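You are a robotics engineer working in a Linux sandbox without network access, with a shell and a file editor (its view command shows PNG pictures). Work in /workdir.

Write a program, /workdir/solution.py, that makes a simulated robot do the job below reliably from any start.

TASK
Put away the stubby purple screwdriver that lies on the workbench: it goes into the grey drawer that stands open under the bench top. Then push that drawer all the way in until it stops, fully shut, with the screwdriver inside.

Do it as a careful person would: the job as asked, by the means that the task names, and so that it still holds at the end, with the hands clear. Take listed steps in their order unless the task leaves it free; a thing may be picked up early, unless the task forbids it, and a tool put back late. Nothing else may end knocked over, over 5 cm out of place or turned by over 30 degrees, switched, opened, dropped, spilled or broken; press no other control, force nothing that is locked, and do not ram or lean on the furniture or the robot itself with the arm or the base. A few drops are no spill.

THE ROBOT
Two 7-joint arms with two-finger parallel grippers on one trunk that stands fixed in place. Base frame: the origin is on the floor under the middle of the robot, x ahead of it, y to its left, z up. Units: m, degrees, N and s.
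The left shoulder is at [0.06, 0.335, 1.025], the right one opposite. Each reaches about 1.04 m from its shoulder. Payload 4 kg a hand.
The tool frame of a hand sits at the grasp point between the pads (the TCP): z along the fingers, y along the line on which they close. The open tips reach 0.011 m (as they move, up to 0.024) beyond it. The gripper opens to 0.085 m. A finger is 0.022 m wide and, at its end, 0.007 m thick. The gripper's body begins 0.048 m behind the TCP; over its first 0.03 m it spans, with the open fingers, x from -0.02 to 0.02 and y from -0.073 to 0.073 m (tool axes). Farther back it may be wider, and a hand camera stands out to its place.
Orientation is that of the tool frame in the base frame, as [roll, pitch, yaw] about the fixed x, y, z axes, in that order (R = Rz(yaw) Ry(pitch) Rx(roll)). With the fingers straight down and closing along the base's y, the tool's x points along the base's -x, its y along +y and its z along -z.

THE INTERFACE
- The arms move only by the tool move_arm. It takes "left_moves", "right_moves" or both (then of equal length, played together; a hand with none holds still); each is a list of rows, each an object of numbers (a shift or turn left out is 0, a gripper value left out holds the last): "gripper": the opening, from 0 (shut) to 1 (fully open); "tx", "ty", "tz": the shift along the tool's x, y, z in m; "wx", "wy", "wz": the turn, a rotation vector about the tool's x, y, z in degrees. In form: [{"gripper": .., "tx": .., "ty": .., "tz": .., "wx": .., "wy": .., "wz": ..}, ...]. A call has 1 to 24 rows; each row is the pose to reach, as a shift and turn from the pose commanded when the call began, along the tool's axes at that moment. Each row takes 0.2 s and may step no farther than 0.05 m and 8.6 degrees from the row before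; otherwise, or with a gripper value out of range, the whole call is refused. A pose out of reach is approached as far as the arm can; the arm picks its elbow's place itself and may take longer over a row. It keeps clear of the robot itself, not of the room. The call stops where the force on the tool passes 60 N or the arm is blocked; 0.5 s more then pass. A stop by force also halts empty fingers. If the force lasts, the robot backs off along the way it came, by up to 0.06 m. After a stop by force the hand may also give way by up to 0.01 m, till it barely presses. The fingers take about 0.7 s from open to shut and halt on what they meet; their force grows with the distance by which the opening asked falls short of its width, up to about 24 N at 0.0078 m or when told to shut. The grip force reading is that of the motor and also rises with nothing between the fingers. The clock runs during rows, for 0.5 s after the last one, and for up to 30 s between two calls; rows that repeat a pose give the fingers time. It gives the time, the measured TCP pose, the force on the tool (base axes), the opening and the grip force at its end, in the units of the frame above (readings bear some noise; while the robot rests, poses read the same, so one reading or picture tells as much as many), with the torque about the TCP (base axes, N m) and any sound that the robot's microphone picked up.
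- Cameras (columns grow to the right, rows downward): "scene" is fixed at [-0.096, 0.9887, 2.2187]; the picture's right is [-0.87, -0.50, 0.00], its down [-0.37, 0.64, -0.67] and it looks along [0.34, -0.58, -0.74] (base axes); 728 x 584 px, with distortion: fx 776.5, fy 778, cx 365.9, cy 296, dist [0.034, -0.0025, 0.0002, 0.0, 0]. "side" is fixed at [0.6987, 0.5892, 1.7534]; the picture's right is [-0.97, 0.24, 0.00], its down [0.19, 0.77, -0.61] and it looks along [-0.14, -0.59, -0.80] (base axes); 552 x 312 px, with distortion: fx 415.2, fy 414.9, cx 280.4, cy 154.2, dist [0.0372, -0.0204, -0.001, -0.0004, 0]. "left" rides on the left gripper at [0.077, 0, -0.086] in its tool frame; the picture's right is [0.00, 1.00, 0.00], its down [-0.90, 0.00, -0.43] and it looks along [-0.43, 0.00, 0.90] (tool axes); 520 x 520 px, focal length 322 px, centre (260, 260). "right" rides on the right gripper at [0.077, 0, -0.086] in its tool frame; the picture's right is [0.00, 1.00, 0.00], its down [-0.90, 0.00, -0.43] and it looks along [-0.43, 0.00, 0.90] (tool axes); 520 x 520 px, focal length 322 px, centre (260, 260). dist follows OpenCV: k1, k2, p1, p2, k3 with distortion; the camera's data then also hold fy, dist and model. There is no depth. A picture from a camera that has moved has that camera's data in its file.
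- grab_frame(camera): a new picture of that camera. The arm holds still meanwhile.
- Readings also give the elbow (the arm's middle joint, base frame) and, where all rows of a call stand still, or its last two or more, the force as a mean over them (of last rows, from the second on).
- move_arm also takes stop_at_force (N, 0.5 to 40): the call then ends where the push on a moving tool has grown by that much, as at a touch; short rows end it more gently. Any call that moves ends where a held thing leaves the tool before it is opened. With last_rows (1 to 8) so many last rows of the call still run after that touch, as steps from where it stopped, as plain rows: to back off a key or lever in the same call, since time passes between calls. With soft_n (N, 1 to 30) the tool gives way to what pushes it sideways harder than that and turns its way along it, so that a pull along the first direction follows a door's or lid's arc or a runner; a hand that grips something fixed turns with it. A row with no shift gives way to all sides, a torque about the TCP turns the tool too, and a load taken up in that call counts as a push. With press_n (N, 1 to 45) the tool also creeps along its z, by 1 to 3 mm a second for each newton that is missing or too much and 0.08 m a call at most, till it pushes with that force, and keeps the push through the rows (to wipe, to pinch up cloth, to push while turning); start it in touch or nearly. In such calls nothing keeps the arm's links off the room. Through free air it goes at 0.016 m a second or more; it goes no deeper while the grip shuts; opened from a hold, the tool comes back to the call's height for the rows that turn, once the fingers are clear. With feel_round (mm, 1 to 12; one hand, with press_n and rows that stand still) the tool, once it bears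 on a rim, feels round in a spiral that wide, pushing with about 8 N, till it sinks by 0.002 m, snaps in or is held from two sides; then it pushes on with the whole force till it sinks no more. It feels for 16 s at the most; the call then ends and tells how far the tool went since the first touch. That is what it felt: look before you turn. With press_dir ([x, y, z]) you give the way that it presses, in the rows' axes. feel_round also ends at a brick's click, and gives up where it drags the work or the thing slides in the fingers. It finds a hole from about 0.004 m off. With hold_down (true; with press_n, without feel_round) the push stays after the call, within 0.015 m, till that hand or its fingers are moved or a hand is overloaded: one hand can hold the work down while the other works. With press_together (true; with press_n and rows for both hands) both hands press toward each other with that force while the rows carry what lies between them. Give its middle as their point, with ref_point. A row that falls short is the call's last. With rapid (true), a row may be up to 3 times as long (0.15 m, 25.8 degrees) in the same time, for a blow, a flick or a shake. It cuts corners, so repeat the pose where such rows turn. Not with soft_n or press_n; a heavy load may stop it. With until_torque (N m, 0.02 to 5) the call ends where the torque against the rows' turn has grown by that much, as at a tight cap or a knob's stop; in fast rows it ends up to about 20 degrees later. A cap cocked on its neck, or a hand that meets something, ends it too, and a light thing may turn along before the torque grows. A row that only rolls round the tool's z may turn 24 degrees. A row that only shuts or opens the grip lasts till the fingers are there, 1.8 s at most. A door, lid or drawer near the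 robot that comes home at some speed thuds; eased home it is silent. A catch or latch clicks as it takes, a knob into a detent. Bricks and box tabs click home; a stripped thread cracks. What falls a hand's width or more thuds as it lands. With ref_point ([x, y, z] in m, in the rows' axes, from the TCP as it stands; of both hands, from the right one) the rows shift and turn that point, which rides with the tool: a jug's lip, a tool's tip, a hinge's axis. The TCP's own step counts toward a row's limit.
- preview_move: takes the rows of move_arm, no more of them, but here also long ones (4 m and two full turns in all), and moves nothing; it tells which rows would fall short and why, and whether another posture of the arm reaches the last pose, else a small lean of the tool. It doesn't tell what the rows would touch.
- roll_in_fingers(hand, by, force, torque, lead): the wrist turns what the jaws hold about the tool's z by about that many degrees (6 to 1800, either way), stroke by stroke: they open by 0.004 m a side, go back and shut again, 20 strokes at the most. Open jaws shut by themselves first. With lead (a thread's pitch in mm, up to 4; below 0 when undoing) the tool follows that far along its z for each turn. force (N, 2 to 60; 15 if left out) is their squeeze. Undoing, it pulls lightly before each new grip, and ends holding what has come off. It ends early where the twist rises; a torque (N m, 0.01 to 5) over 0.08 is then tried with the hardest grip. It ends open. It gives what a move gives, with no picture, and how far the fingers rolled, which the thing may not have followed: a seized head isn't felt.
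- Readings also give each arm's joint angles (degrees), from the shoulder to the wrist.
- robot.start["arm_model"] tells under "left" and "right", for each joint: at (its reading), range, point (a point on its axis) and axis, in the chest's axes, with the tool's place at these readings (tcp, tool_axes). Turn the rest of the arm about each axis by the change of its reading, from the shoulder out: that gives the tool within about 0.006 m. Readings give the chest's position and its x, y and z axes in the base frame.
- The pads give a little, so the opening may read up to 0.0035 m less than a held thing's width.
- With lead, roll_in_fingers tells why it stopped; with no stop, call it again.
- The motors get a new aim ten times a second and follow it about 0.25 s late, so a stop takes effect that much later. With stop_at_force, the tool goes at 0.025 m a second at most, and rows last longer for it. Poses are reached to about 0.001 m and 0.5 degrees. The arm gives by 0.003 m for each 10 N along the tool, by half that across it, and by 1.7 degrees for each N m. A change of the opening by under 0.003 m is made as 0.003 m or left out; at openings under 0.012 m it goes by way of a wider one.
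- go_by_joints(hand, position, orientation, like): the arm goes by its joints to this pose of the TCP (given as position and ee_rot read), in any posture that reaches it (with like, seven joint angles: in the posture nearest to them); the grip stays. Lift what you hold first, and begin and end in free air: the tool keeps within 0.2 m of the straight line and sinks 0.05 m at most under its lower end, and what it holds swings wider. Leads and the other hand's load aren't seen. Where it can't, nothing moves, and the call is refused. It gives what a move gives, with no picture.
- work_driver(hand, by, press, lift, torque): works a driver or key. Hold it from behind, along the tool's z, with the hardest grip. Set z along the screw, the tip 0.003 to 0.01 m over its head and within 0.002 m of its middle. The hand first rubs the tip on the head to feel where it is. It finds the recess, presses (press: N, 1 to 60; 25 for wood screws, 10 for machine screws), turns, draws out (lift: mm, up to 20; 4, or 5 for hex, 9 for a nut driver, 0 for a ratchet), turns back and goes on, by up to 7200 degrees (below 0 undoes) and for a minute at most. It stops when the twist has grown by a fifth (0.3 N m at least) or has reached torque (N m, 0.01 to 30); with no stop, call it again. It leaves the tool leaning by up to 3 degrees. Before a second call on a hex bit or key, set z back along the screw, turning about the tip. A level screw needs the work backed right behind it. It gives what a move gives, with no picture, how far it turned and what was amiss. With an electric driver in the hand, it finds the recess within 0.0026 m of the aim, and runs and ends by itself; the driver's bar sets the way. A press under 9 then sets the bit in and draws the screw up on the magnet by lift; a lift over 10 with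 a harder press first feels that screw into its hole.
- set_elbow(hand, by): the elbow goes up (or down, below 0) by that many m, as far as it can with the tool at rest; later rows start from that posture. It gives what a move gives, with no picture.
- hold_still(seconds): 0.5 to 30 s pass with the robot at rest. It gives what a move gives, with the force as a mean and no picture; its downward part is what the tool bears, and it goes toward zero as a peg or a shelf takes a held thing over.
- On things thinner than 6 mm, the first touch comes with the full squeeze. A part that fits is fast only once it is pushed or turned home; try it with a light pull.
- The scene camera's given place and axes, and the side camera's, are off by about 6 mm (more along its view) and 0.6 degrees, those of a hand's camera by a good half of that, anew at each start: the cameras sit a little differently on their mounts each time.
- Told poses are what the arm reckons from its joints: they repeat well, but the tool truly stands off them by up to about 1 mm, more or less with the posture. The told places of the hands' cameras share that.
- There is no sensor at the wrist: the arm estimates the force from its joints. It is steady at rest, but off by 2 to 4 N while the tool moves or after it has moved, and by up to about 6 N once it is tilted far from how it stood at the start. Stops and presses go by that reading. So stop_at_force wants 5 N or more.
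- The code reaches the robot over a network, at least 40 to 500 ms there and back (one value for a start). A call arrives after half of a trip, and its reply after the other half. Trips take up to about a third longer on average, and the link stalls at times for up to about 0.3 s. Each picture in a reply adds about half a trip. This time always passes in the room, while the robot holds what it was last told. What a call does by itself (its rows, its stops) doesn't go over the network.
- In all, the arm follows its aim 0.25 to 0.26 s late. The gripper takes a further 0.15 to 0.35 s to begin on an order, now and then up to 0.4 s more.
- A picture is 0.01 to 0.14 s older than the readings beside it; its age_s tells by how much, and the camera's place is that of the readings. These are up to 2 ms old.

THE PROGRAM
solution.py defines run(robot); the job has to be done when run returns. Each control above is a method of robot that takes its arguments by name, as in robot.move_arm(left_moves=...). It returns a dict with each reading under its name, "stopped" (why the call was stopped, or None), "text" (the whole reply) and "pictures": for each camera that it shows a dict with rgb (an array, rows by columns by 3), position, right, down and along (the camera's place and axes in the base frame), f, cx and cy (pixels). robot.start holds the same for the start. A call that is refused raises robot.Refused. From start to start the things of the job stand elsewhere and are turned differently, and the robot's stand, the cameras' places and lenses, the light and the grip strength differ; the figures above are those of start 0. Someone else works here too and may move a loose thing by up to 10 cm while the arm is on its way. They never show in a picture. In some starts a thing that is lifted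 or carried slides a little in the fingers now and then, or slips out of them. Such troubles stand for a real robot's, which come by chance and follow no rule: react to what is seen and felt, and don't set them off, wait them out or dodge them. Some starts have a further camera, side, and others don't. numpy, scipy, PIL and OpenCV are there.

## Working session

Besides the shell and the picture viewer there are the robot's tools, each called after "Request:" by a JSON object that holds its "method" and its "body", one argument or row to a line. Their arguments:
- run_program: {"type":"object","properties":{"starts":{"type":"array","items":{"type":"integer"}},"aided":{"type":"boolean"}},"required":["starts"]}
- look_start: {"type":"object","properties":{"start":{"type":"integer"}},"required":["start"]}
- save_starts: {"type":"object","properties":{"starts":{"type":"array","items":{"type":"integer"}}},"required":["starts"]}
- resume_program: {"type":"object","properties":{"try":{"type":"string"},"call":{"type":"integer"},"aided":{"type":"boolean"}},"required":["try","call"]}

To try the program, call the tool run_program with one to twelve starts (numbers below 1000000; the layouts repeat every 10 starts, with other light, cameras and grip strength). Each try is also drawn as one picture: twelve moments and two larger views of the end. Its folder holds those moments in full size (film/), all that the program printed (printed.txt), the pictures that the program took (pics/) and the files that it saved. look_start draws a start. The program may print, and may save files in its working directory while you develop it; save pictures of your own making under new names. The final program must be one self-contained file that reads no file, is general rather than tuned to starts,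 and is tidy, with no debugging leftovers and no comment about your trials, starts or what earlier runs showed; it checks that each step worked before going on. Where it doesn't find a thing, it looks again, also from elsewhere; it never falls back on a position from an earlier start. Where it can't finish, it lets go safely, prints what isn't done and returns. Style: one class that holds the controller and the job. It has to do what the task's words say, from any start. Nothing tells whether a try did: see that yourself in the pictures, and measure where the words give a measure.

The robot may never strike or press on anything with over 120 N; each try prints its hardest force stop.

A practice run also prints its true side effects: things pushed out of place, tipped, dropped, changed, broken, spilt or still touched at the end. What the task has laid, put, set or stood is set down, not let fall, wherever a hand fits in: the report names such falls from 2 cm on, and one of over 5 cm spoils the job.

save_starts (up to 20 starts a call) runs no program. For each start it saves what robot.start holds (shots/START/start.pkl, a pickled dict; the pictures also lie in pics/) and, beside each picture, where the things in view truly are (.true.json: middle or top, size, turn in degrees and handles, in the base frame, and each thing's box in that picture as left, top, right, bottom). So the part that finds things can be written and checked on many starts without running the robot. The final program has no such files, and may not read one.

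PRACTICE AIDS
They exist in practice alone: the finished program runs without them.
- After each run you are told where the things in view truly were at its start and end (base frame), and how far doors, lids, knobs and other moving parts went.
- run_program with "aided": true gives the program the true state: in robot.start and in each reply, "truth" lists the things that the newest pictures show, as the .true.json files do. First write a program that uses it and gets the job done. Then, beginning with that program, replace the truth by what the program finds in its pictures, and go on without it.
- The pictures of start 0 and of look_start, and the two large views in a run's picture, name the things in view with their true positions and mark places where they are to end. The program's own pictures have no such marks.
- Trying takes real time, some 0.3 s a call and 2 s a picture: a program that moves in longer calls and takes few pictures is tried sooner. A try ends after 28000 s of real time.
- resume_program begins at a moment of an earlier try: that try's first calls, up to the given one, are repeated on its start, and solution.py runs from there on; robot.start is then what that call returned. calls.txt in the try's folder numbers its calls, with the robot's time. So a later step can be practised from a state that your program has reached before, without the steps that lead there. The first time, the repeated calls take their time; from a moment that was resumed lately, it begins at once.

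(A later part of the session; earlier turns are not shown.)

```bash
cd /workdir; python3 -c "
import pickle, numpy as np, json
for i in range(20):
    s=pickle.load(open(f'shots/{i}/start.pkl','rb'))
    print(i, s['left_position'], s['right_position'], s['chest position'] if 'chest position' in s else None, list(s['pictures']), [p['rgb'].shape for p in s['pictures'].values()], s['pictures']['scene']['position'])
    print('    ', json.load(open(f'shots/{i}/pics/000_scene.true.json')))
"
```

```text
0 [0.4169, 0.1938, 1.1627] [0.4213, -0.1841, 1.1547] [0.0001, -0.0, 1.0246] ['scene', 'right', 'left', 'side'] [(584, 728, 3), (520, 520, 3), (520, 520, 3), (312, 552, 3)] [-0.096   0.9887  2.2187]
     {'time_s': 0.0, 'things': [{'name': 'purple stubby screwdriver', 'centre': [0.867, -0.052, 0.871], 'size': [0.08, 0.022, 0.022], 'yaw': 79.0, 'tilt': 0, 'foot_top_z': [0.86, 0.882], 'box': [224, 245, 250, 265]}, {'name': 'left workbench drawer', 'centre': [0.641, 0.005, 0.735], 'handles': [[0.396, 0.005, 0.758]], 'moves': 'slides', 'axis': [-1.0, 0.0, 0.0], 'now': 0.27, 'shut_open': [0.0, 0.565], 'box': [222, 275, 423, 461]}]}
1 [0.494, 0.3801, 1.0663] [0.3761, -0.0077, 1.1354] [-0.0001, -0.0, 1.0248] ['scene', 'right', 'left', 'side'] [(584, 728, 3), (520, 520, 3), (520, 520, 3), (312, 552, 3)] [ 0.7459 -0.4677  1.6826]
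     {'time_s': 0.0, 'things': [{'name': 'purple stubby screwdriver', 'centre': [0.733, 0.381, 0.871], 'size': [0.08, 0.022, 0.022], 'yaw': 147.0, 'tilt': 0, 'foot_top_z': [0.86, 0.882], 'box': [581, 293, 620, 328]}, {'name': 'left workbench drawer', 'centre': [0.52, 0.174, 0.735], 'handles': [[0.347, 0.001, 0.758]], 'moves': 'slides', 'axis': [-0.71, -0.71, 0.0], 'now': 0.27, 'shut_open': [0.0, 0.565], 'box': [269, 284, 516, 590]}, {'name': 'new air filter', 'centre': [0.636, 0.594, 0.89], 'size': [0.217, 0.167, 0.06], 'yaw': -45.0, 'tilt': 0, 'foot_top_z': [0.86, 0.92], 'box': [510, 156, 654, 265]}, {'name': 'new blue fifteen amp fuse', 'centre': [0.75, 0.453, 0.875], 'size': [0.019, 0.005, 0.018], 'yaw': -45.0, 'tilt': 0, 'foot_top_z': [0.866, 0.884], 'box': [615, 274, 625, 286]}, {'name': 'fifteen amp spare fuse holder', 'centre': [0.75, 0.453, 0.866], 'size': [0.045, 0.045, 0.012], 'yaw': -45.0, 'tilt': 0, 'foot_top_z': [0.86, 0.872], 'box': [599, 276, 636, 299]}, {'name': 'new green thirty amp fuse', 'centre': [0.799, 0.502, 0.875], 'size': [0.019, 0.005, 0.018], 'yaw': -45.0, 'tilt': 0, 'foot_top_z': [0.866, 0.884], 'box': [651, 265, 661, 277]}, {'name': 'fuse tester key', 'centre': [0.833, 0.38, 0.89], 'handles': [[0.833, 0.38, 0.892]], 'moves': 'slides', 'axis': [0.0, 0.0, -1.0], 'now': -0.0, 'shut_open': [0.0, 0.002], 'box': [658, 315, 674, 325]}, {'name': 'thirty amp spare fuse holder', 'centre': [0.799, 0.502, 0.866], 'size': [0.045, 0.045, 0.012], 'yaw': -45.0, 'tilt': 0, 'foot_top_z': [0.86, 0.872], 'box': [634, 266, 672, 290]}, {'name': 'fuse tester', 'centre': [0.856, 0.403, 0.879], 'size': [0.08, 0.135, 0.039], 'yaw': -45.0, 'tilt': 0, 'foot_top_z': [0.86, 0.899], 'box': [629, 291, 734, 354]}]}
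2 [0.437, 0.1437, 1.0692] [0.4871, -0.2402, 1.0637] [0.0001, 0.0, 1.0247] ['scene', 'right', 'left', 'side'] [(584, 728, 3), (520, 520, 3), (520, 520, 3), (312, 552, 3)] [0.2383 0.7288 1.5265]
     {'time_s': 0.0, 'things': [{'name': 'purple stubby screwdriver', 'centre': [0.907, 0.016, 0.871], 'size': [0.08, 0.022, 0.022], 'yaw': -9.0, 'tilt': 0, 'foot_top_z': [0.86, 0.882], 'box': [110, 248, 152, 269]}, {'name': 'left workbench drawer inside', 'top': [0.754, 0.005, 0.707], 'size': [0.465, 0.592], 'yaw': -90.0}, {'name': 'left workbench drawer', 'centre': [0.641, 0.005, 0.735], 'handles': [[0.396, 0.005, 0.758]], 'moves': 'slides', 'axis': [-1.0, 0.0, 0.0], 'now': 0.27, 'shut_open': [0.0, 0.565], 'box': [172, 242, 460, 534]}]}
3 [0.4887, 0.3926, 1.0673] [0.3741, -0.0338, 1.0378] [-0.0, 0.0002, 1.0247] ['scene', 'right', 'left', 'side'] [(584, 728, 3), (520, 520, 3), (520, 520, 3), (312, 552, 3)] [ 0.7896 -0.6132  2.0036]
     {'time_s': 0.0, 'things': [{'name': 'purple stubby screwdriver', 'centre': [0.72, 0.06, 0.871], 'size': [0.08, 0.022, 0.022], 'yaw': -46.0, 'tilt': 0, 'foot_top_z': [0.86, 0.882], 'box': [511, 385, 535, 429]}, {'name': 'left workbench drawer inside', 'top': [0.6, 0.254, 0.707], 'size': [0.465, 0.592], 'yaw': -45.0}, {'name': 'left workbench drawer', 'centre': [0.52, 0.175, 0.735], 'handles': [[0.347, 0.001, 0.758]], 'moves': 'slides', 'axis': [-0.71, -0.71, 0.0], 'now': 0.27, 'shut_open': [0.0, 0.565], 'box': [308, 242, 508, 503]}, {'name': 'new air filter', 'centre': [0.636, 0.594, 0.89], 'size': [0.217, 0.167, 0.06], 'yaw': -45.0, 'tilt': 0, 'foot_top_z': [0.86, 0.92], 'box': [528, 125, 654, 233]}, {'name': 'new blue fifteen amp fuse', 'centre': [0.749, 0.453, 0.875], 'size': [0.019, 0.005, 0.018], 'yaw': -45.0, 'tilt': 0, 'foot_top_z': [0.866, 0.884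], 'box': [614, 244, 622, 255]}, {'name': 'fifteen amp spare fuse holder', 'centre': [0.749, 0.453, 0.866], 'size': [0.045, 0.045, 0.012], 'yaw': -45.0, 'tilt': 0, 'foot_top_z': [0.86, 0.872], 'box': [599, 244, 632, 268]}, {'name': 'new green thirty amp fuse', 'centre': [0.799, 0.502, 0.875], 'size': [0.019, 0.005, 0.018], 'yaw': -45.0, 'tilt': 0, 'foot_top_z': [0.866, 0.884], 'box': [647, 237, 656, 247]}, {'name': 'thirty amp spare fuse holder', 'centre': [0.799, 0.502, 0.866], 'size': [0.045, 0.045, 0.012], 'yaw': -45.0, 'tilt': 0, 'foot_top_z': [0.86, 0.872], 'box': [633, 237, 665, 259]}, {'name': 'fuse tester key', 'centre': [0.833, 0.381, 0.89], 'handles': [[0.833, 0.381, 0.892]], 'moves': 'slides', 'axis': [0.0, 0.0, -1.0], 'now': -0.0, 'shut_open': [0.0, 0.002], 'box': [647, 285, 659, 294]}, {'name': 'fuse tester', 'centre': [0.855, 0.403, 0.879], 'size': [0.08, 0.135, 0.039], 'yaw': -45.0, 'tilt': 0, 'foot_top_z': [0.86, 0.899], 'box': [622, 263, 711, 320]}]}
4 [0.4521, 0.0829, 1.1185] [0.3838, -0.2538, 1.1204] [-0.0, 0.0001, 1.0248] ['scene', 'right', 'left', 'side'] [(584, 728, 3), (520, 520, 3), (520, 520, 3), (312, 552, 3)] [0.7881 0.4977 1.6405]
     {'time_s': 0.0, 'things': [{'name': 'purple stubby screwdriver', 'centre': [0.642, -0.107, 0.871], 'size': [0.08, 0.022, 0.022], 'yaw': 5.0, 'tilt': 0, 'foot_top_z': [0.86, 0.882], 'box': [155, 343, 215, 383]}, {'name': 'left workbench drawer', 'centre': [0.528, -0.167, 0.735], 'handles': [[0.354, 0.007, 0.758]], 'moves': 'slides', 'axis': [-0.71, 0.71, 0.0], 'now': 0.27, 'shut_open': [0.0, 0.565], 'box': [166, 224, 423, 547]}]}
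5 [0.4553, -0.0646, 1.0768] [0.3087, -0.4474, 1.133] [0.0001, 0.0002, 1.0248] ['scene', 'right', 'left', 'side'] [(584, 728, 3), (520, 520, 3), (520, 520, 3), (312, 552, 3)] [0.7321 0.5149 1.5295]
     {'time_s': 0.0, 'things': [{'name': 'purple stubby screwdriver', 'centre': [0.454, -0.377, 0.871], 'size': [0.08, 0.022, 0.022], 'yaw': 15.0, 'tilt': 0, 'foot_top_z': [0.86, 0.882], 'box': [243, 241, 283, 265]}, {'name': 'left workbench drawer', 'centre': [0.528, -0.237, 0.735], 'handles': [[0.355, -0.064, 0.758]], 'moves': 'slides', 'axis': [-0.71, 0.71, 0.0], 'now': 0.27, 'shut_open': [0.0, 0.565], 'box': [148, 265, 414, 549]}, {'name': 'brake fluid test pen', 'centre': [0.509, -0.743, 0.87], 'size': [0.152, 0.02, 0.02], 'yaw': -135.0, 'tilt': 0, 'foot_top_z': [0.86, 0.88], 'box': [149, 156, 191, 195]}]}
6 [0.367, 0.0825, 1.1648] [0.4114, -0.3552, 1.1253] [0.0001, -0.0002, 1.025] ['scene', 'right', 'left', 'side'] [(584, 728, 3), (520, 520, 3), (520, 520, 3), (312, 552, 3)] [0.3513 0.7769 1.8981]
     {'time_s': 0.0, 'things': [{'name': 'purple stubby screwdriver', 'centre': [0.675, -0.069, 0.871], 'size': [0.08, 0.022, 0.022], 'yaw': 52.0, 'tilt': 0, 'foot_top_z': [0.86, 0.882], 'box': [182, 346, 221, 377]}, {'name': 'left workbench drawer', 'centre': [0.528, -0.167, 0.735], 'handles': [[0.354, 0.007, 0.758]], 'moves': 'slides', 'axis': [-0.71, 0.71, 0.0], 'now': 0.27, 'shut_open': [0.0, 0.565], 'box': [165, 290, 465, 533]}, {'name': 'test pen key', 'centre': [0.552, -0.629, 0.88], 'handles': [[0.552, -0.629, 0.882]], 'moves': 'slides', 'axis': [0.0, 0.0, -1.0], 'now': -0.0, 'shut_open': [0.0, 0.002]}, {'name': 'relay tester key', 'centre': [0.649, -0.564, 0.89], 'handles': [[0.649, -0.564, 0.892]], 'moves': 'slides', 'axis': [0.0, 0.0, -1.0], 'now': -0.0, 'shut_open':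 [0.0, 0.002], 'box': [252, 177, 262, 183]}, {'name': 'brake fluid test pen', 'centre': [0.508, -0.672, 0.87], 'size': [0.152, 0.02, 0.02], 'yaw': -135.0, 'tilt': 0, 'foot_top_z': [0.86, 0.88], 'box': [299, 147, 353, 178]}, {'name': 'fuse tester key', 'centre': [0.734, -0.479, 0.89], 'handles': [[0.734, -0.479, 0.892]], 'moves': 'slides', 'axis': [0.0, 0.0, -1.0], 'now': -0.0, 'shut_open': [0.0, 0.002], 'box': [205, 200, 216, 207]}, {'name': 'relay tester', 'centre': [0.672, -0.587, 0.879], 'size': [0.08, 0.135, 0.039], 'yaw': -135.0, 'tilt': 0, 'foot_top_z': [0.86, 0.899], 'box': [217, 155, 282, 205]}]}
7 [0.5414, 0.0491, 1.0944] [0.4565, -0.4578, 1.0664] [-0.0, 0.0001, 1.0249] ['scene', 'right', 'left', 'side'] [(584, 728, 3), (520, 520, 3), (520, 520, 3), (312, 552, 3)] [0.8999 0.5496 1.4553]
     {'time_s': 0.0, 'things': [{'name': 'purple stubby screwdriver', 'centre': [0.408, -0.384, 0.871], 'size': [0.08, 0.022, 0.022], 'yaw': -87.0, 'tilt': 0, 'foot_top_z': [0.86, 0.882], 'box': [236, 223, 265, 244]}, {'name': 'left workbench drawer', 'centre': [0.528, -0.167, 0.735], 'handles': [[0.354, 0.007, 0.758]], 'moves': 'slides', 'axis': [-0.71, 0.71, 0.0], 'now': 0.27, 'shut_open': [0.0, 0.565], 'box': [181, 263, 415, 529]}, {'name': 'test pen key', 'centre': [0.552, -0.629, 0.88], 'handles': [[0.552, -0.629, 0.882]], 'moves': 'slides', 'axis': [0.0, 0.0, -1.0], 'now': -0.0, 'shut_open': [0.0, 0.002]}, {'name': 'relay tester key', 'centre': [0.649, -0.564, 0.89], 'handles': [[0.649, -0.564, 0.892]], 'moves': 'slides', 'axis': [0.0, 0.0, -1.0], 'now': -0.0, 'shut_open': [0.0, 0.002], 'box': [71, 221, 85, 228]}, {'name': 'brake fluid test pen', 'centre': [0.509, -0.672, 0.87], 'size': [0.152, 0.02, 0.02], 'yaw': -135.0, 'tilt': 0, 'foot_top_z': [0.86, 0.88], 'box': [112,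 176, 149, 213]}, {'name': 'relay tester', 'centre': [0.672, -0.587, 0.879], 'size': [0.08, 0.135, 0.039], 'yaw': -135.0, 'tilt': 0, 'foot_top_z': [0.86, 0.899], 'box': [15, 213, 109, 250]}, {'name': 'fuse tester key', 'centre': [0.734, -0.479, 0.89], 'handles': [[0.734, -0.479, 0.892]], 'moves': 'slides', 'axis': [0.0, 0.0, -1.0], 'now': -0.0, 'shut_open': [0.0, 0.002], 'box': [37, 255, 52, 263]}, {'name': 'fuse tester', 'centre': [0.757, -0.502, 0.879], 'size': [0.08, 0.135, 0.039], 'yaw': -135.0, 'tilt': 0, 'foot_top_z': [0.86, 0.899], 'box': [-6, 246, 79, 288]}, {'name': 'brass hose union', 'centre': [0.531, -0.755, 0.872], 'size': [0.058, 0.024, 0.024], 'yaw': -135.0, 'tilt': 0, 'foot_top_z': [0.86, 0.884], 'box': [97, 171, 116, 189]}, {'name': 'breather valve', 'centre': [0.616, -0.727, 0.872], 'size': [0.058, 0.024, 0.024], 'yaw': -135.0, 'tilt': 0, 'foot_top_z': [0.86, 0.884], 'box': [59, 186, 80, 206]}, {'name': 'new blue fifteen amp fuse', 'centre': [0.806, -0.396, 0.875], 'size': [0.019, 0.005, 0.018], 'yaw': -135.0, 'tilt': 0, 'foot_top_z': [0.866, 0.884], 'box': [8, 298, 19, 312]}, {'name': 'fifteen amp spare fuse holder', 'centre': [0.806, -0.396, 0.866], 'size': [0.045, 0.045, 0.012], 'yaw': -135.0, 'tilt': 0, 'foot_top_z': [0.86, 0.872], 'box': [2, 304, 39, 325]}, {'name': 'black charger clamp', 'centre': [0.372, -0.844, 0.869], 'size': [0.099, 0.042, 0.017], 'yaw': -135.0, 'tilt': 0, 'foot_top_z': [0.86, 0.877], 'box': [143, 140, 173, 163]}, {'name': 'thirty amp spare fuse holder', 'centre': [0.856, -0.445, 0.866], 'size': [0.045, 0.045, 0.012], 'yaw': -135.0, 'tilt': 0, 'foot_top_z': [0.86, 0.872]}]}
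8 [0.4575, 0.4513, 1.1464] [0.4912, -0.5299, 1.11] [0.0001, 0.0001, 1.0248] ['scene', 'right', 'left', 'side'] [(584, 728, 3), (520, 520, 3), (520, 520, 3), (312, 552, 3)] [0.0954 0.7234 1.436 ]
     {'time_s': 0.0, 'things': [{'name': 'purple stubby screwdriver', 'centre': [0.652, 0.099, 0.871], 'size': [0.08, 0.022, 0.022], 'yaw': -145.0, 'tilt': 0, 'foot_top_z': [0.86, 0.882], 'box': [221, 259, 263, 273]}, {'name': 'left workbench drawer', 'centre': [0.541, 0.205, 0.735], 'handles': [[0.296, 0.205, 0.758]], 'moves': 'slides', 'axis': [-1.0, 0.0, 0.0], 'now': 0.27, 'shut_open': [0.0, 0.565], 'box': [136, 273, 417, 542]}]}
9 [0.4332, 0.3275, 1.1074] [0.4553, -0.0642, 1.0966] [-0.0001, -0.0, 1.0247] ['scene', 'right', 'left', 'side'] [(584, 728, 3), (520, 520, 3), (520, 520, 3), (312, 552, 3)] [ 0.9653 -0.6112  1.9201]
     {'time_s': 0.0, 'things': [{'name': 'purple stubby screwdriver', 'centre': [0.792, 0.2, 0.871], 'size': [0.08, 0.022, 0.022], 'yaw': -72.0, 'tilt': 0, 'foot_top_z': [0.86, 0.882], 'box': [531, 380, 546, 422]}, {'name': 'left workbench drawer inside', 'top': [0.671, 0.325, 0.707], 'size': [0.465, 0.592], 'yaw': -45.0}, {'name': 'left workbench drawer', 'centre': [0.591, 0.245, 0.735], 'handles': [[0.418, 0.072, 0.758]], 'moves': 'slides', 'axis': [-0.71, -0.71, 0.0], 'now': 0.27, 'shut_open': [0.0, 0.565], 'box': [307, 277, 505, 530]}]}
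10 [0.4964, 0.2211, 1.0613] [0.4259, -0.1738, 1.1164] [0.0, 0.0, 1.0249] ['scene', 'right', 'left', 'side'] [(584, 728, 3), (520, 520, 3), (520, 520, 3), (312, 552, 3)] [0.1403 0.981  1.7626]
     {'time_s': 0.0, 'things': [{'name': 'purple stubby screwdriver', 'centre': [0.867, -0.052, 0.871], 'size': [0.08, 0.022, 0.022], 'yaw': 79.0, 'tilt': 0, 'foot_top_z': [0.86, 0.882], 'box': [247, 237, 278, 260]}, {'name': 'left workbench drawer', 'centre': [0.641, 0.005, 0.735], 'handles': [[0.396, 0.005, 0.758]], 'moves': 'slides', 'axis': [-1.0, 0.0, 0.0], 'now': 0.27, 'shut_open': [0.0, 0.565], 'box': [255, 262, 499, 495]}]}
11 [0.4242, 0.3391, 1.1565] [0.3751, -0.0245, 1.131] [-0.0001, -0.0, 1.0248] ['scene', 'right', 'left', 'side'] [(584, 728, 3), (520, 520, 3), (520, 520, 3), (312, 552, 3)] [ 0.8604 -0.5551  1.5441]
     {'time_s': 0.0, 'things': [{'name': 'purple stubby screwdriver', 'centre': [0.733, 0.381, 0.871], 'size': [0.08, 0.022, 0.022], 'yaw': 147.0, 'tilt': 0, 'foot_top_z': [0.86, 0.882], 'box': [586, 328, 626, 361]}, {'name': 'left workbench drawer inside', 'top': [0.6, 0.254, 0.707], 'size': [0.465, 0.592], 'yaw': -45.0}, {'name': 'left workbench drawer', 'centre': [0.52, 0.174, 0.735], 'handles': [[0.347, 0.001, 0.758]], 'moves': 'slides', 'axis': [-0.71, -0.71, 0.0], 'now': 0.27, 'shut_open': [0.0, 0.565], 'box': [263, 320, 512, 593]}, {'name': 'new air filter', 'centre': [0.636, 0.594, 0.89], 'size': [0.217, 0.167, 0.06], 'yaw': -45.0, 'tilt': 0, 'foot_top_z': [0.86, 0.92], 'box': [520, 212, 663, 306]}, {'name': 'new blue fifteen amp fuse', 'centre': [0.75, 0.453, 0.875], 'size': [0.019, 0.005, 0.018], 'yaw': -45.0, 'tilt': 0, 'foot_top_z': [0.866, 0.884], 'box': [622, 313, 631, 325]}]}
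12 [0.418, 0.1914, 1.0945] [0.4156, -0.1969, 1.1009] [-0.0, 0.0, 1.0248] ['scene', 'right', 'left', 'side'] [(584, 728, 3), (520, 520, 3), (520, 520, 3), (312, 552, 3)] [0.2378 0.7999 1.4401]
     {'time_s': 0.0, 'things': [{'name': 'purple stubby screwdriver', 'centre': [0.907, 0.016, 0.871], 'size': [0.08, 0.022, 0.022], 'yaw': -9.0, 'tilt': 0, 'foot_top_z': [0.86, 0.882], 'box': [107, 261, 150, 282]}, {'name': 'left workbench drawer', 'centre': [0.641, 0.005, 0.735], 'handles': [[0.396, 0.005, 0.758]], 'moves': 'slides', 'axis': [-1.0, 0.0, 0.0], 'now': 0.27, 'shut_open': [0.0, 0.565], 'box': [163, 264, 458, 542]}]}
13 [0.3873, 0.2482, 1.1615] [0.374, -0.0457, 1.0381] [-0.0002, -0.0001, 1.025] ['scene', 'right', 'left', 'side'] [(584, 728, 3), (520, 520, 3), (520, 520, 3), (312, 552, 3)] [ 1.019  -0.7821  1.7559]
     {'time_s': 0.0, 'things': [{'name': 'purple stubby screwdriver', 'centre': [0.72, 0.06, 0.871], 'size': [0.08, 0.022, 0.022], 'yaw': -46.0, 'tilt': 0, 'foot_top_z': [0.86, 0.882], 'box': [521, 414, 543, 456]}, {'name': 'left workbench drawer inside', 'top': [0.6, 0.254, 0.707], 'size': [0.465, 0.592], 'yaw': -45.0}, {'name': 'left workbench drawer', 'centre': [0.52, 0.175, 0.735], 'handles': [[0.347, 0.001, 0.758]], 'moves': 'slides', 'axis': [-0.71, -0.71, 0.0], 'now': 0.27, 'shut_open': [0.0, 0.565], 'box': [325, 304, 521, 537]}]}
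14 [0.4473, 0.1077, 1.1169] [0.4108, -0.356, 1.1541] [-0.0001, -0.0001, 1.025] ['scene', 'right', 'left', 'side'] [(584, 728, 3), (520, 520, 3), (520, 520, 3), (312, 552, 3)] [0.6573 0.6362 2.0201]
     {'time_s': 0.0, 'things': [{'name': 'purple stubby screwdriver', 'centre': [0.642, -0.107, 0.871], 'size': [0.08, 0.022, 0.022], 'yaw': 5.0, 'tilt': 0, 'foot_top_z': [0.86, 0.882], 'box': [190, 362, 236, 385]}, {'name': 'left workbench drawer', 'centre': [0.528, -0.167, 0.735], 'handles': [[0.354, 0.007, 0.758]], 'moves': 'slides', 'axis': [-0.71, 0.71, 0.0], 'now': 0.27, 'shut_open': [0.0, 0.565], 'box': [185, 260, 416, 529]}, {'name': 'test pen key', 'centre': [0.552, -0.629, 0.88], 'handles': [[0.552, -0.629, 0.882]], 'moves': 'slides', 'axis': [0.0, 0.0, -1.0], 'now': -0.0, 'shut_open': [0.0, 0.002]}, {'name': 'relay tester key', 'centre': [0.649, -0.564, 0.89], 'handles': [[0.649, -0.564, 0.892]], 'moves': 'slides', 'axis': [0.0, 0.0, -1.0], 'now': -0.0, 'shut_open': [0.0, 0.002], 'box': [142, 187, 154, 196]}, {'name': 'brake fluid test pen', 'centre': [0.508, -0.672, 0.87], 'size': [0.152, 0.02, 0.02], 'yaw': -135.0, 'tilt': 0, 'foot_top_z': [0.86, 0.88], 'box': [182, 126, 223, 174]}, {'name': 'fuse tester key', 'centre': [0.734, -0.479, 0.89], 'handles': [[0.734, -0.479, 0.892]], 'moves': 'slides', 'axis': [0.0, 0.0, -1.0], 'now': -0.0, 'shut_open': [0.0, 0.002], 'box': [108, 228, 120, 238]}, {'name': 'relay tester', 'centre': [0.672, -0.587, 0.879], 'size': [0.08, 0.135, 0.039], 'yaw': -135.0, 'tilt': 0, 'foot_top_z': [0.86, 0.899], 'box': [97, 168, 175, 218]}]}
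15 [0.3721, -0.0571, 1.1561] [0.3739, -0.5033, 1.148] [-0.0001, -0.0, 1.0248] ['scene', 'right', 'left', 'side'] [(584, 728, 3), (520, 520, 3), (520, 520, 3), (312, 552, 3)] [0.7992 0.491  1.5329]
     {'time_s': 0.0, 'things': [{'name': 'purple stubby screwdriver', 'centre': [0.454, -0.377, 0.871], 'size': [0.08, 0.022, 0.022], 'yaw': 15.0, 'tilt': 0, 'foot_top_z': [0.86, 0.882], 'box': [242, 240, 279, 265]}, {'name': 'left workbench drawer inside', 'top': [0.608, -0.317, 0.707], 'size': [0.465, 0.592], 'yaw': -135.0}, {'name': 'left workbench drawer', 'centre': [0.528, -0.237, 0.735], 'handles': [[0.355, -0.064, 0.758]], 'moves': 'slides', 'axis': [-0.71, 0.71, 0.0], 'now': 0.27, 'shut_open': [0.0, 0.565], 'box': [175, 264, 413, 534]}, {'name': 'test pen key', 'centre': [0.552, -0.7, 0.88], 'handles': [[0.552, -0.7, 0.882]], 'moves': 'slides', 'axis': [0.0, 0.0, -1.0], 'now': -0.0, 'shut_open': [0.0, 0.002]}, {'name': 'brake fluid test pen', 'centre': [0.509, -0.743, 0.87], 'size': [0.152, 0.02, 0.02], 'yaw': -135.0, 'tilt': 0, 'foot_top_z': [0.86, 0.88], 'box': [138, 160, 175, 199]}, {'name': 'relay tester key', 'centre': [0.649, -0.635, 0.89], 'handles': [[0.649, -0.635, 0.892]], 'moves': 'slides', 'axis': [0.0, 0.0, -1.0], 'now': -0.0, 'shut_open': [0.0, 0.002], 'box': [97, 209, 109, 215]}, {'name': 'relay tester', 'centre': [0.672, -0.657, 0.879], 'size': [0.08, 0.135, 0.039], 'yaw': -135.0, 'tilt': 0, 'foot_top_z': [0.86, 0.899], 'box': [44, 198, 133, 238]}, {'name': 'fuse tester key', 'centre': [0.734, -0.55, 0.89], 'handles': [[0.734, -0.55, 0.892]], 'moves': 'slides', 'axis': [0.0, 0.0, -1.0], 'now': -0.0, 'shut_open': [0.0, 0.002], 'box': [61, 245, 74, 253]}]}
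16 [0.3672, 0.0827, 1.1344] [0.4498, -0.3051, 1.0714] [-0.0001, 0.0, 1.0248] ['scene', 'right', 'left', 'side'] [(584, 728, 3), (520, 520, 3), (520, 520, 3), (312, 552, 3)] [0.8323 0.6025 1.5008]
     {'time_s': 0.0, 'things': [{'name': 'purple stubby screwdriver', 'centre': [0.675, -0.069, 0.871], 'size': [0.08, 0.022, 0.022], 'yaw': 52.0, 'tilt': 0, 'foot_top_z': [0.86, 0.882], 'box': [161, 342, 189, 394]}, {'name': 'left workbench drawer inside', 'top': [0.608, -0.246, 0.707], 'size': [0.465, 0.592], 'yaw': -135.0}, {'name': 'left workbench drawer', 'centre': [0.528, -0.167, 0.735], 'handles': [[0.354, 0.007, 0.758]], 'moves': 'slides', 'axis': [-0.71, 0.71, 0.0], 'now': 0.27, 'shut_open': [0.0, 0.565], 'box': [147, 235, 429, 539]}, {'name': 'relay tester key', 'centre': [0.649, -0.564, 0.89], 'handles': [[0.649, -0.564, 0.892]], 'moves': 'slides', 'axis': [0.0, 0.0, -1.0], 'now': -0.0, 'shut_open': [0.0, 0.002], 'box': [61, 169, 76, 176]}, {'name': 'fuse tester key', 'centre': [0.734, -0.479, 0.89], 'handles': [[0.734, -0.479, 0.892]], 'moves': 'slides', 'axis': [0.0, 0.0, -1.0], 'now': -0.0, 'shut_open': [0.0, 0.002], 'box': [19, 208, 35, 217]}, {'name': 'relay tester', 'centre': [0.672, -0.587, 0.879], 'size': [0.08, 0.135, 0.039], 'yaw': -135.0, 'tilt': 0, 'foot_top_z': [0.86, 0.899], 'box': [0, 156, 103, 203]}, {'name': 'fuse tester', 'centre': [0.757, -0.502, 0.879], 'size': [0.08, 0.135, 0.039], 'yaw': -135.0, 'tilt': 0, 'foot_top_z': [0.86, 0.899], 'box': [-5, 195, 66, 245]}, {'name': 'new blue fifteen amp fuse', 'centre': [0.806, -0.396, 0.875], 'size': [0.019, 0.005, 0.018], 'yaw': -135.0, 'tilt': 0, 'foot_top_z': [0.866, 0.884]}, {'name': 'brake fluid test pen', 'centre': [0.509, -0.672, 0.87], 'size': [0.152, 0.02, 0.02], 'yaw': -135.0, 'tilt': 0, 'foot_top_z':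 [0.86, 0.88], 'box': [109, 118, 153, 160]}, {'name': 'fifteen amp spare fuse holder', 'centre': [0.806, -0.396, 0.866], 'size': [0.045, 0.045, 0.012], 'yaw': -135.0, 'tilt': 0, 'foot_top_z': [0.86, 0.872], 'box': [-5, 261, 19, 285]}]}
17 [0.4598, -0.0134, 1.1685] [0.4061, -0.3615, 1.1534] [-0.0002, 0.0, 1.0248] ['scene', 'right', 'left', 'side'] [(584, 728, 3), (520, 520, 3), (520, 520, 3), (312, 552, 3)] [0.8614 0.5732 1.452 ]
     {'time_s': 0.0, 'things': [{'name': 'purple stubby screwdriver', 'centre': [0.408, -0.384, 0.871], 'size': [0.08, 0.022, 0.022], 'yaw': -87.0, 'tilt': 0, 'foot_top_z': [0.86, 0.882], 'box': [239, 235, 266, 256]}, {'name': 'left workbench drawer', 'centre': [0.528, -0.167, 0.735], 'handles': [[0.354, 0.007, 0.758]], 'moves': 'slides', 'axis': [-0.71, 0.71, 0.0], 'now': 0.27, 'shut_open': [0.0, 0.565], 'box': [166, 277, 410, 544]}, {'name': 'test pen key', 'centre': [0.552, -0.629, 0.88], 'handles': [[0.552, -0.629, 0.882]], 'moves': 'slides', 'axis': [0.0, 0.0, -1.0], 'now': -0.0, 'shut_open': [0.0, 0.002]}, {'name': 'relay tester key', 'centre': [0.649, -0.564, 0.89], 'handles': [[0.649, -0.564, 0.892]], 'moves': 'slides', 'axis': [0.0, 0.0, -1.0], 'now': -0.0, 'shut_open': [0.0, 0.002], 'box': [78, 231, 91, 237]}, {'name': 'brake fluid test pen', 'centre': [0.508, -0.672, 0.87], 'size': [0.152, 0.02, 0.02], 'yaw': -135.0, 'tilt': 0, 'foot_top_z': [0.86, 0.88], 'box': [119, 188, 157, 224]}, {'name': 'fuse tester key', 'centre': [0.734, -0.479, 0.89], 'handles': [[0.734, -0.479, 0.892]], 'moves': 'slides', 'axis': [0.0, 0.0, -1.0], 'now': -0.0, 'shut_open': [0.0, 0.002], 'box': [41, 264, 56, 272]}, {'name': 'relay tester', 'centre': [0.672, -0.587, 0.879], 'size': [0.08, 0.135, 0.039], 'yaw': -135.0, 'tilt': 0, 'foot_top_z': [0.86, 0.899], 'box':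 [23, 222, 115, 259]}]}
18 [0.4184, 0.3477, 1.1374] [0.3754, -0.0307, 1.1182] [-0.0001, -0.0001, 1.0246] ['scene', 'right', 'left', 'side'] [(584, 728, 3), (520, 520, 3), (520, 520, 3), (312, 552, 3)] [0.0157 1.1955 1.7168]
     {'time_s': 0.0, 'things': [{'name': 'purple stubby screwdriver', 'centre': [0.652, 0.099, 0.871], 'size': [0.08, 0.022, 0.022], 'yaw': -145.0, 'tilt': 0, 'foot_top_z': [0.86, 0.882], 'box': [214, 252, 256, 267]}, {'name': 'left workbench drawer', 'centre': [0.541, 0.205, 0.735], 'handles': [[0.296, 0.205, 0.758]], 'moves': 'slides', 'axis': [-1.0, 0.0, 0.0], 'now': 0.27, 'shut_open': [0.0, 0.565], 'box': [173, 263, 411, 497]}]}
19 [0.4567, 0.4301, 1.0869] [0.3756, -0.0132, 1.0373] [0.0, -0.0001, 1.0249] ['scene', 'right', 'left', 'side'] [(584, 728, 3), (520, 520, 3), (520, 520, 3), (312, 552, 3)] [ 0.4196 -0.5703  1.5239]
     {'time_s': 0.0, 'things': [{'name': 'purple stubby screwdriver', 'centre': [0.792, 0.2, 0.871], 'size': [0.08, 0.022, 0.022], 'yaw': -72.0, 'tilt': 0, 'foot_top_z': [0.86, 0.882], 'box': [594, 328, 638, 370]}, {'name': 'left workbench drawer inside', 'top': [0.671, 0.325, 0.707], 'size': [0.465, 0.592], 'yaw': -45.0}, {'name': 'left workbench drawer', 'centre': [0.591, 0.245, 0.735], 'handles': [[0.418, 0.072, 0.758]], 'moves': 'slides', 'axis': [-0.71, -0.71, 0.0], 'now': 0.27, 'shut_open': [0.0, 0.565], 'box': [232, 304, 642, 593]}, {'name': 'new air filter', 'centre': [0.707, 0.665, 0.89], 'size': [0.217, 0.167, 0.06], 'yaw': -45.0, 'tilt': 0, 'foot_top_z': [0.86, 0.92], 'box': [412, 134, 567, 229]}, {'name': 'new blue fifteen amp fuse', 'centre': [0.82, 0.524, 0.875], 'size': [0.019, 0.005, 0.018], 'yaw': -45.0, 'tilt': 0, 'foot_top_z': [0.866, 0.884], 'box': [565, 217, 577, 227]}, {'name': 'fifteen amp spare fuse holder',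 'centre': [0.82, 0.524, 0.866], 'size': [0.045, 0.045, 0.012], 'yaw': -45.0, 'tilt': 0, 'foot_top_z': [0.86, 0.872], 'box': [551, 221, 589, 241]}]}
```

```bash
cd /workdir; mkdir -p dev; cat > dev/mont.py <<'E'
import pickle, numpy as np, cv2, sys
def mont(ids, name):
    rows=[]
    for i in ids:
        s=pickle.load(open(f'shots/{i}/start.pkl','rb'))
        ims=[]
        for c in ['scene','left','right']:
            im=s['pictures'][c]['rgb']
            im=cv2.resize(im,(int(im.shape[1]*520/im.shape[0]),520),interpolation=cv2.INTER_AREA)
            im=np.ascontiguousarray(im[:,:,::-1])
            cv2.putText(im,f'{i} {c}',(5,20),0,0.7,(0,255,0),2)
            ims.append(im)
        rows.append(np.hstack(ims))
    cv2.imwrite(name,np.vstack(rows))
if __name__=='__main__':
    mont([1,2,3],'dev/m1.png'); mont([4,5,6],'dev/m2.png'); mont([7,8,9],'dev/m3.png')
E
python3 dev/mont.py
```

```text
(no output)
```

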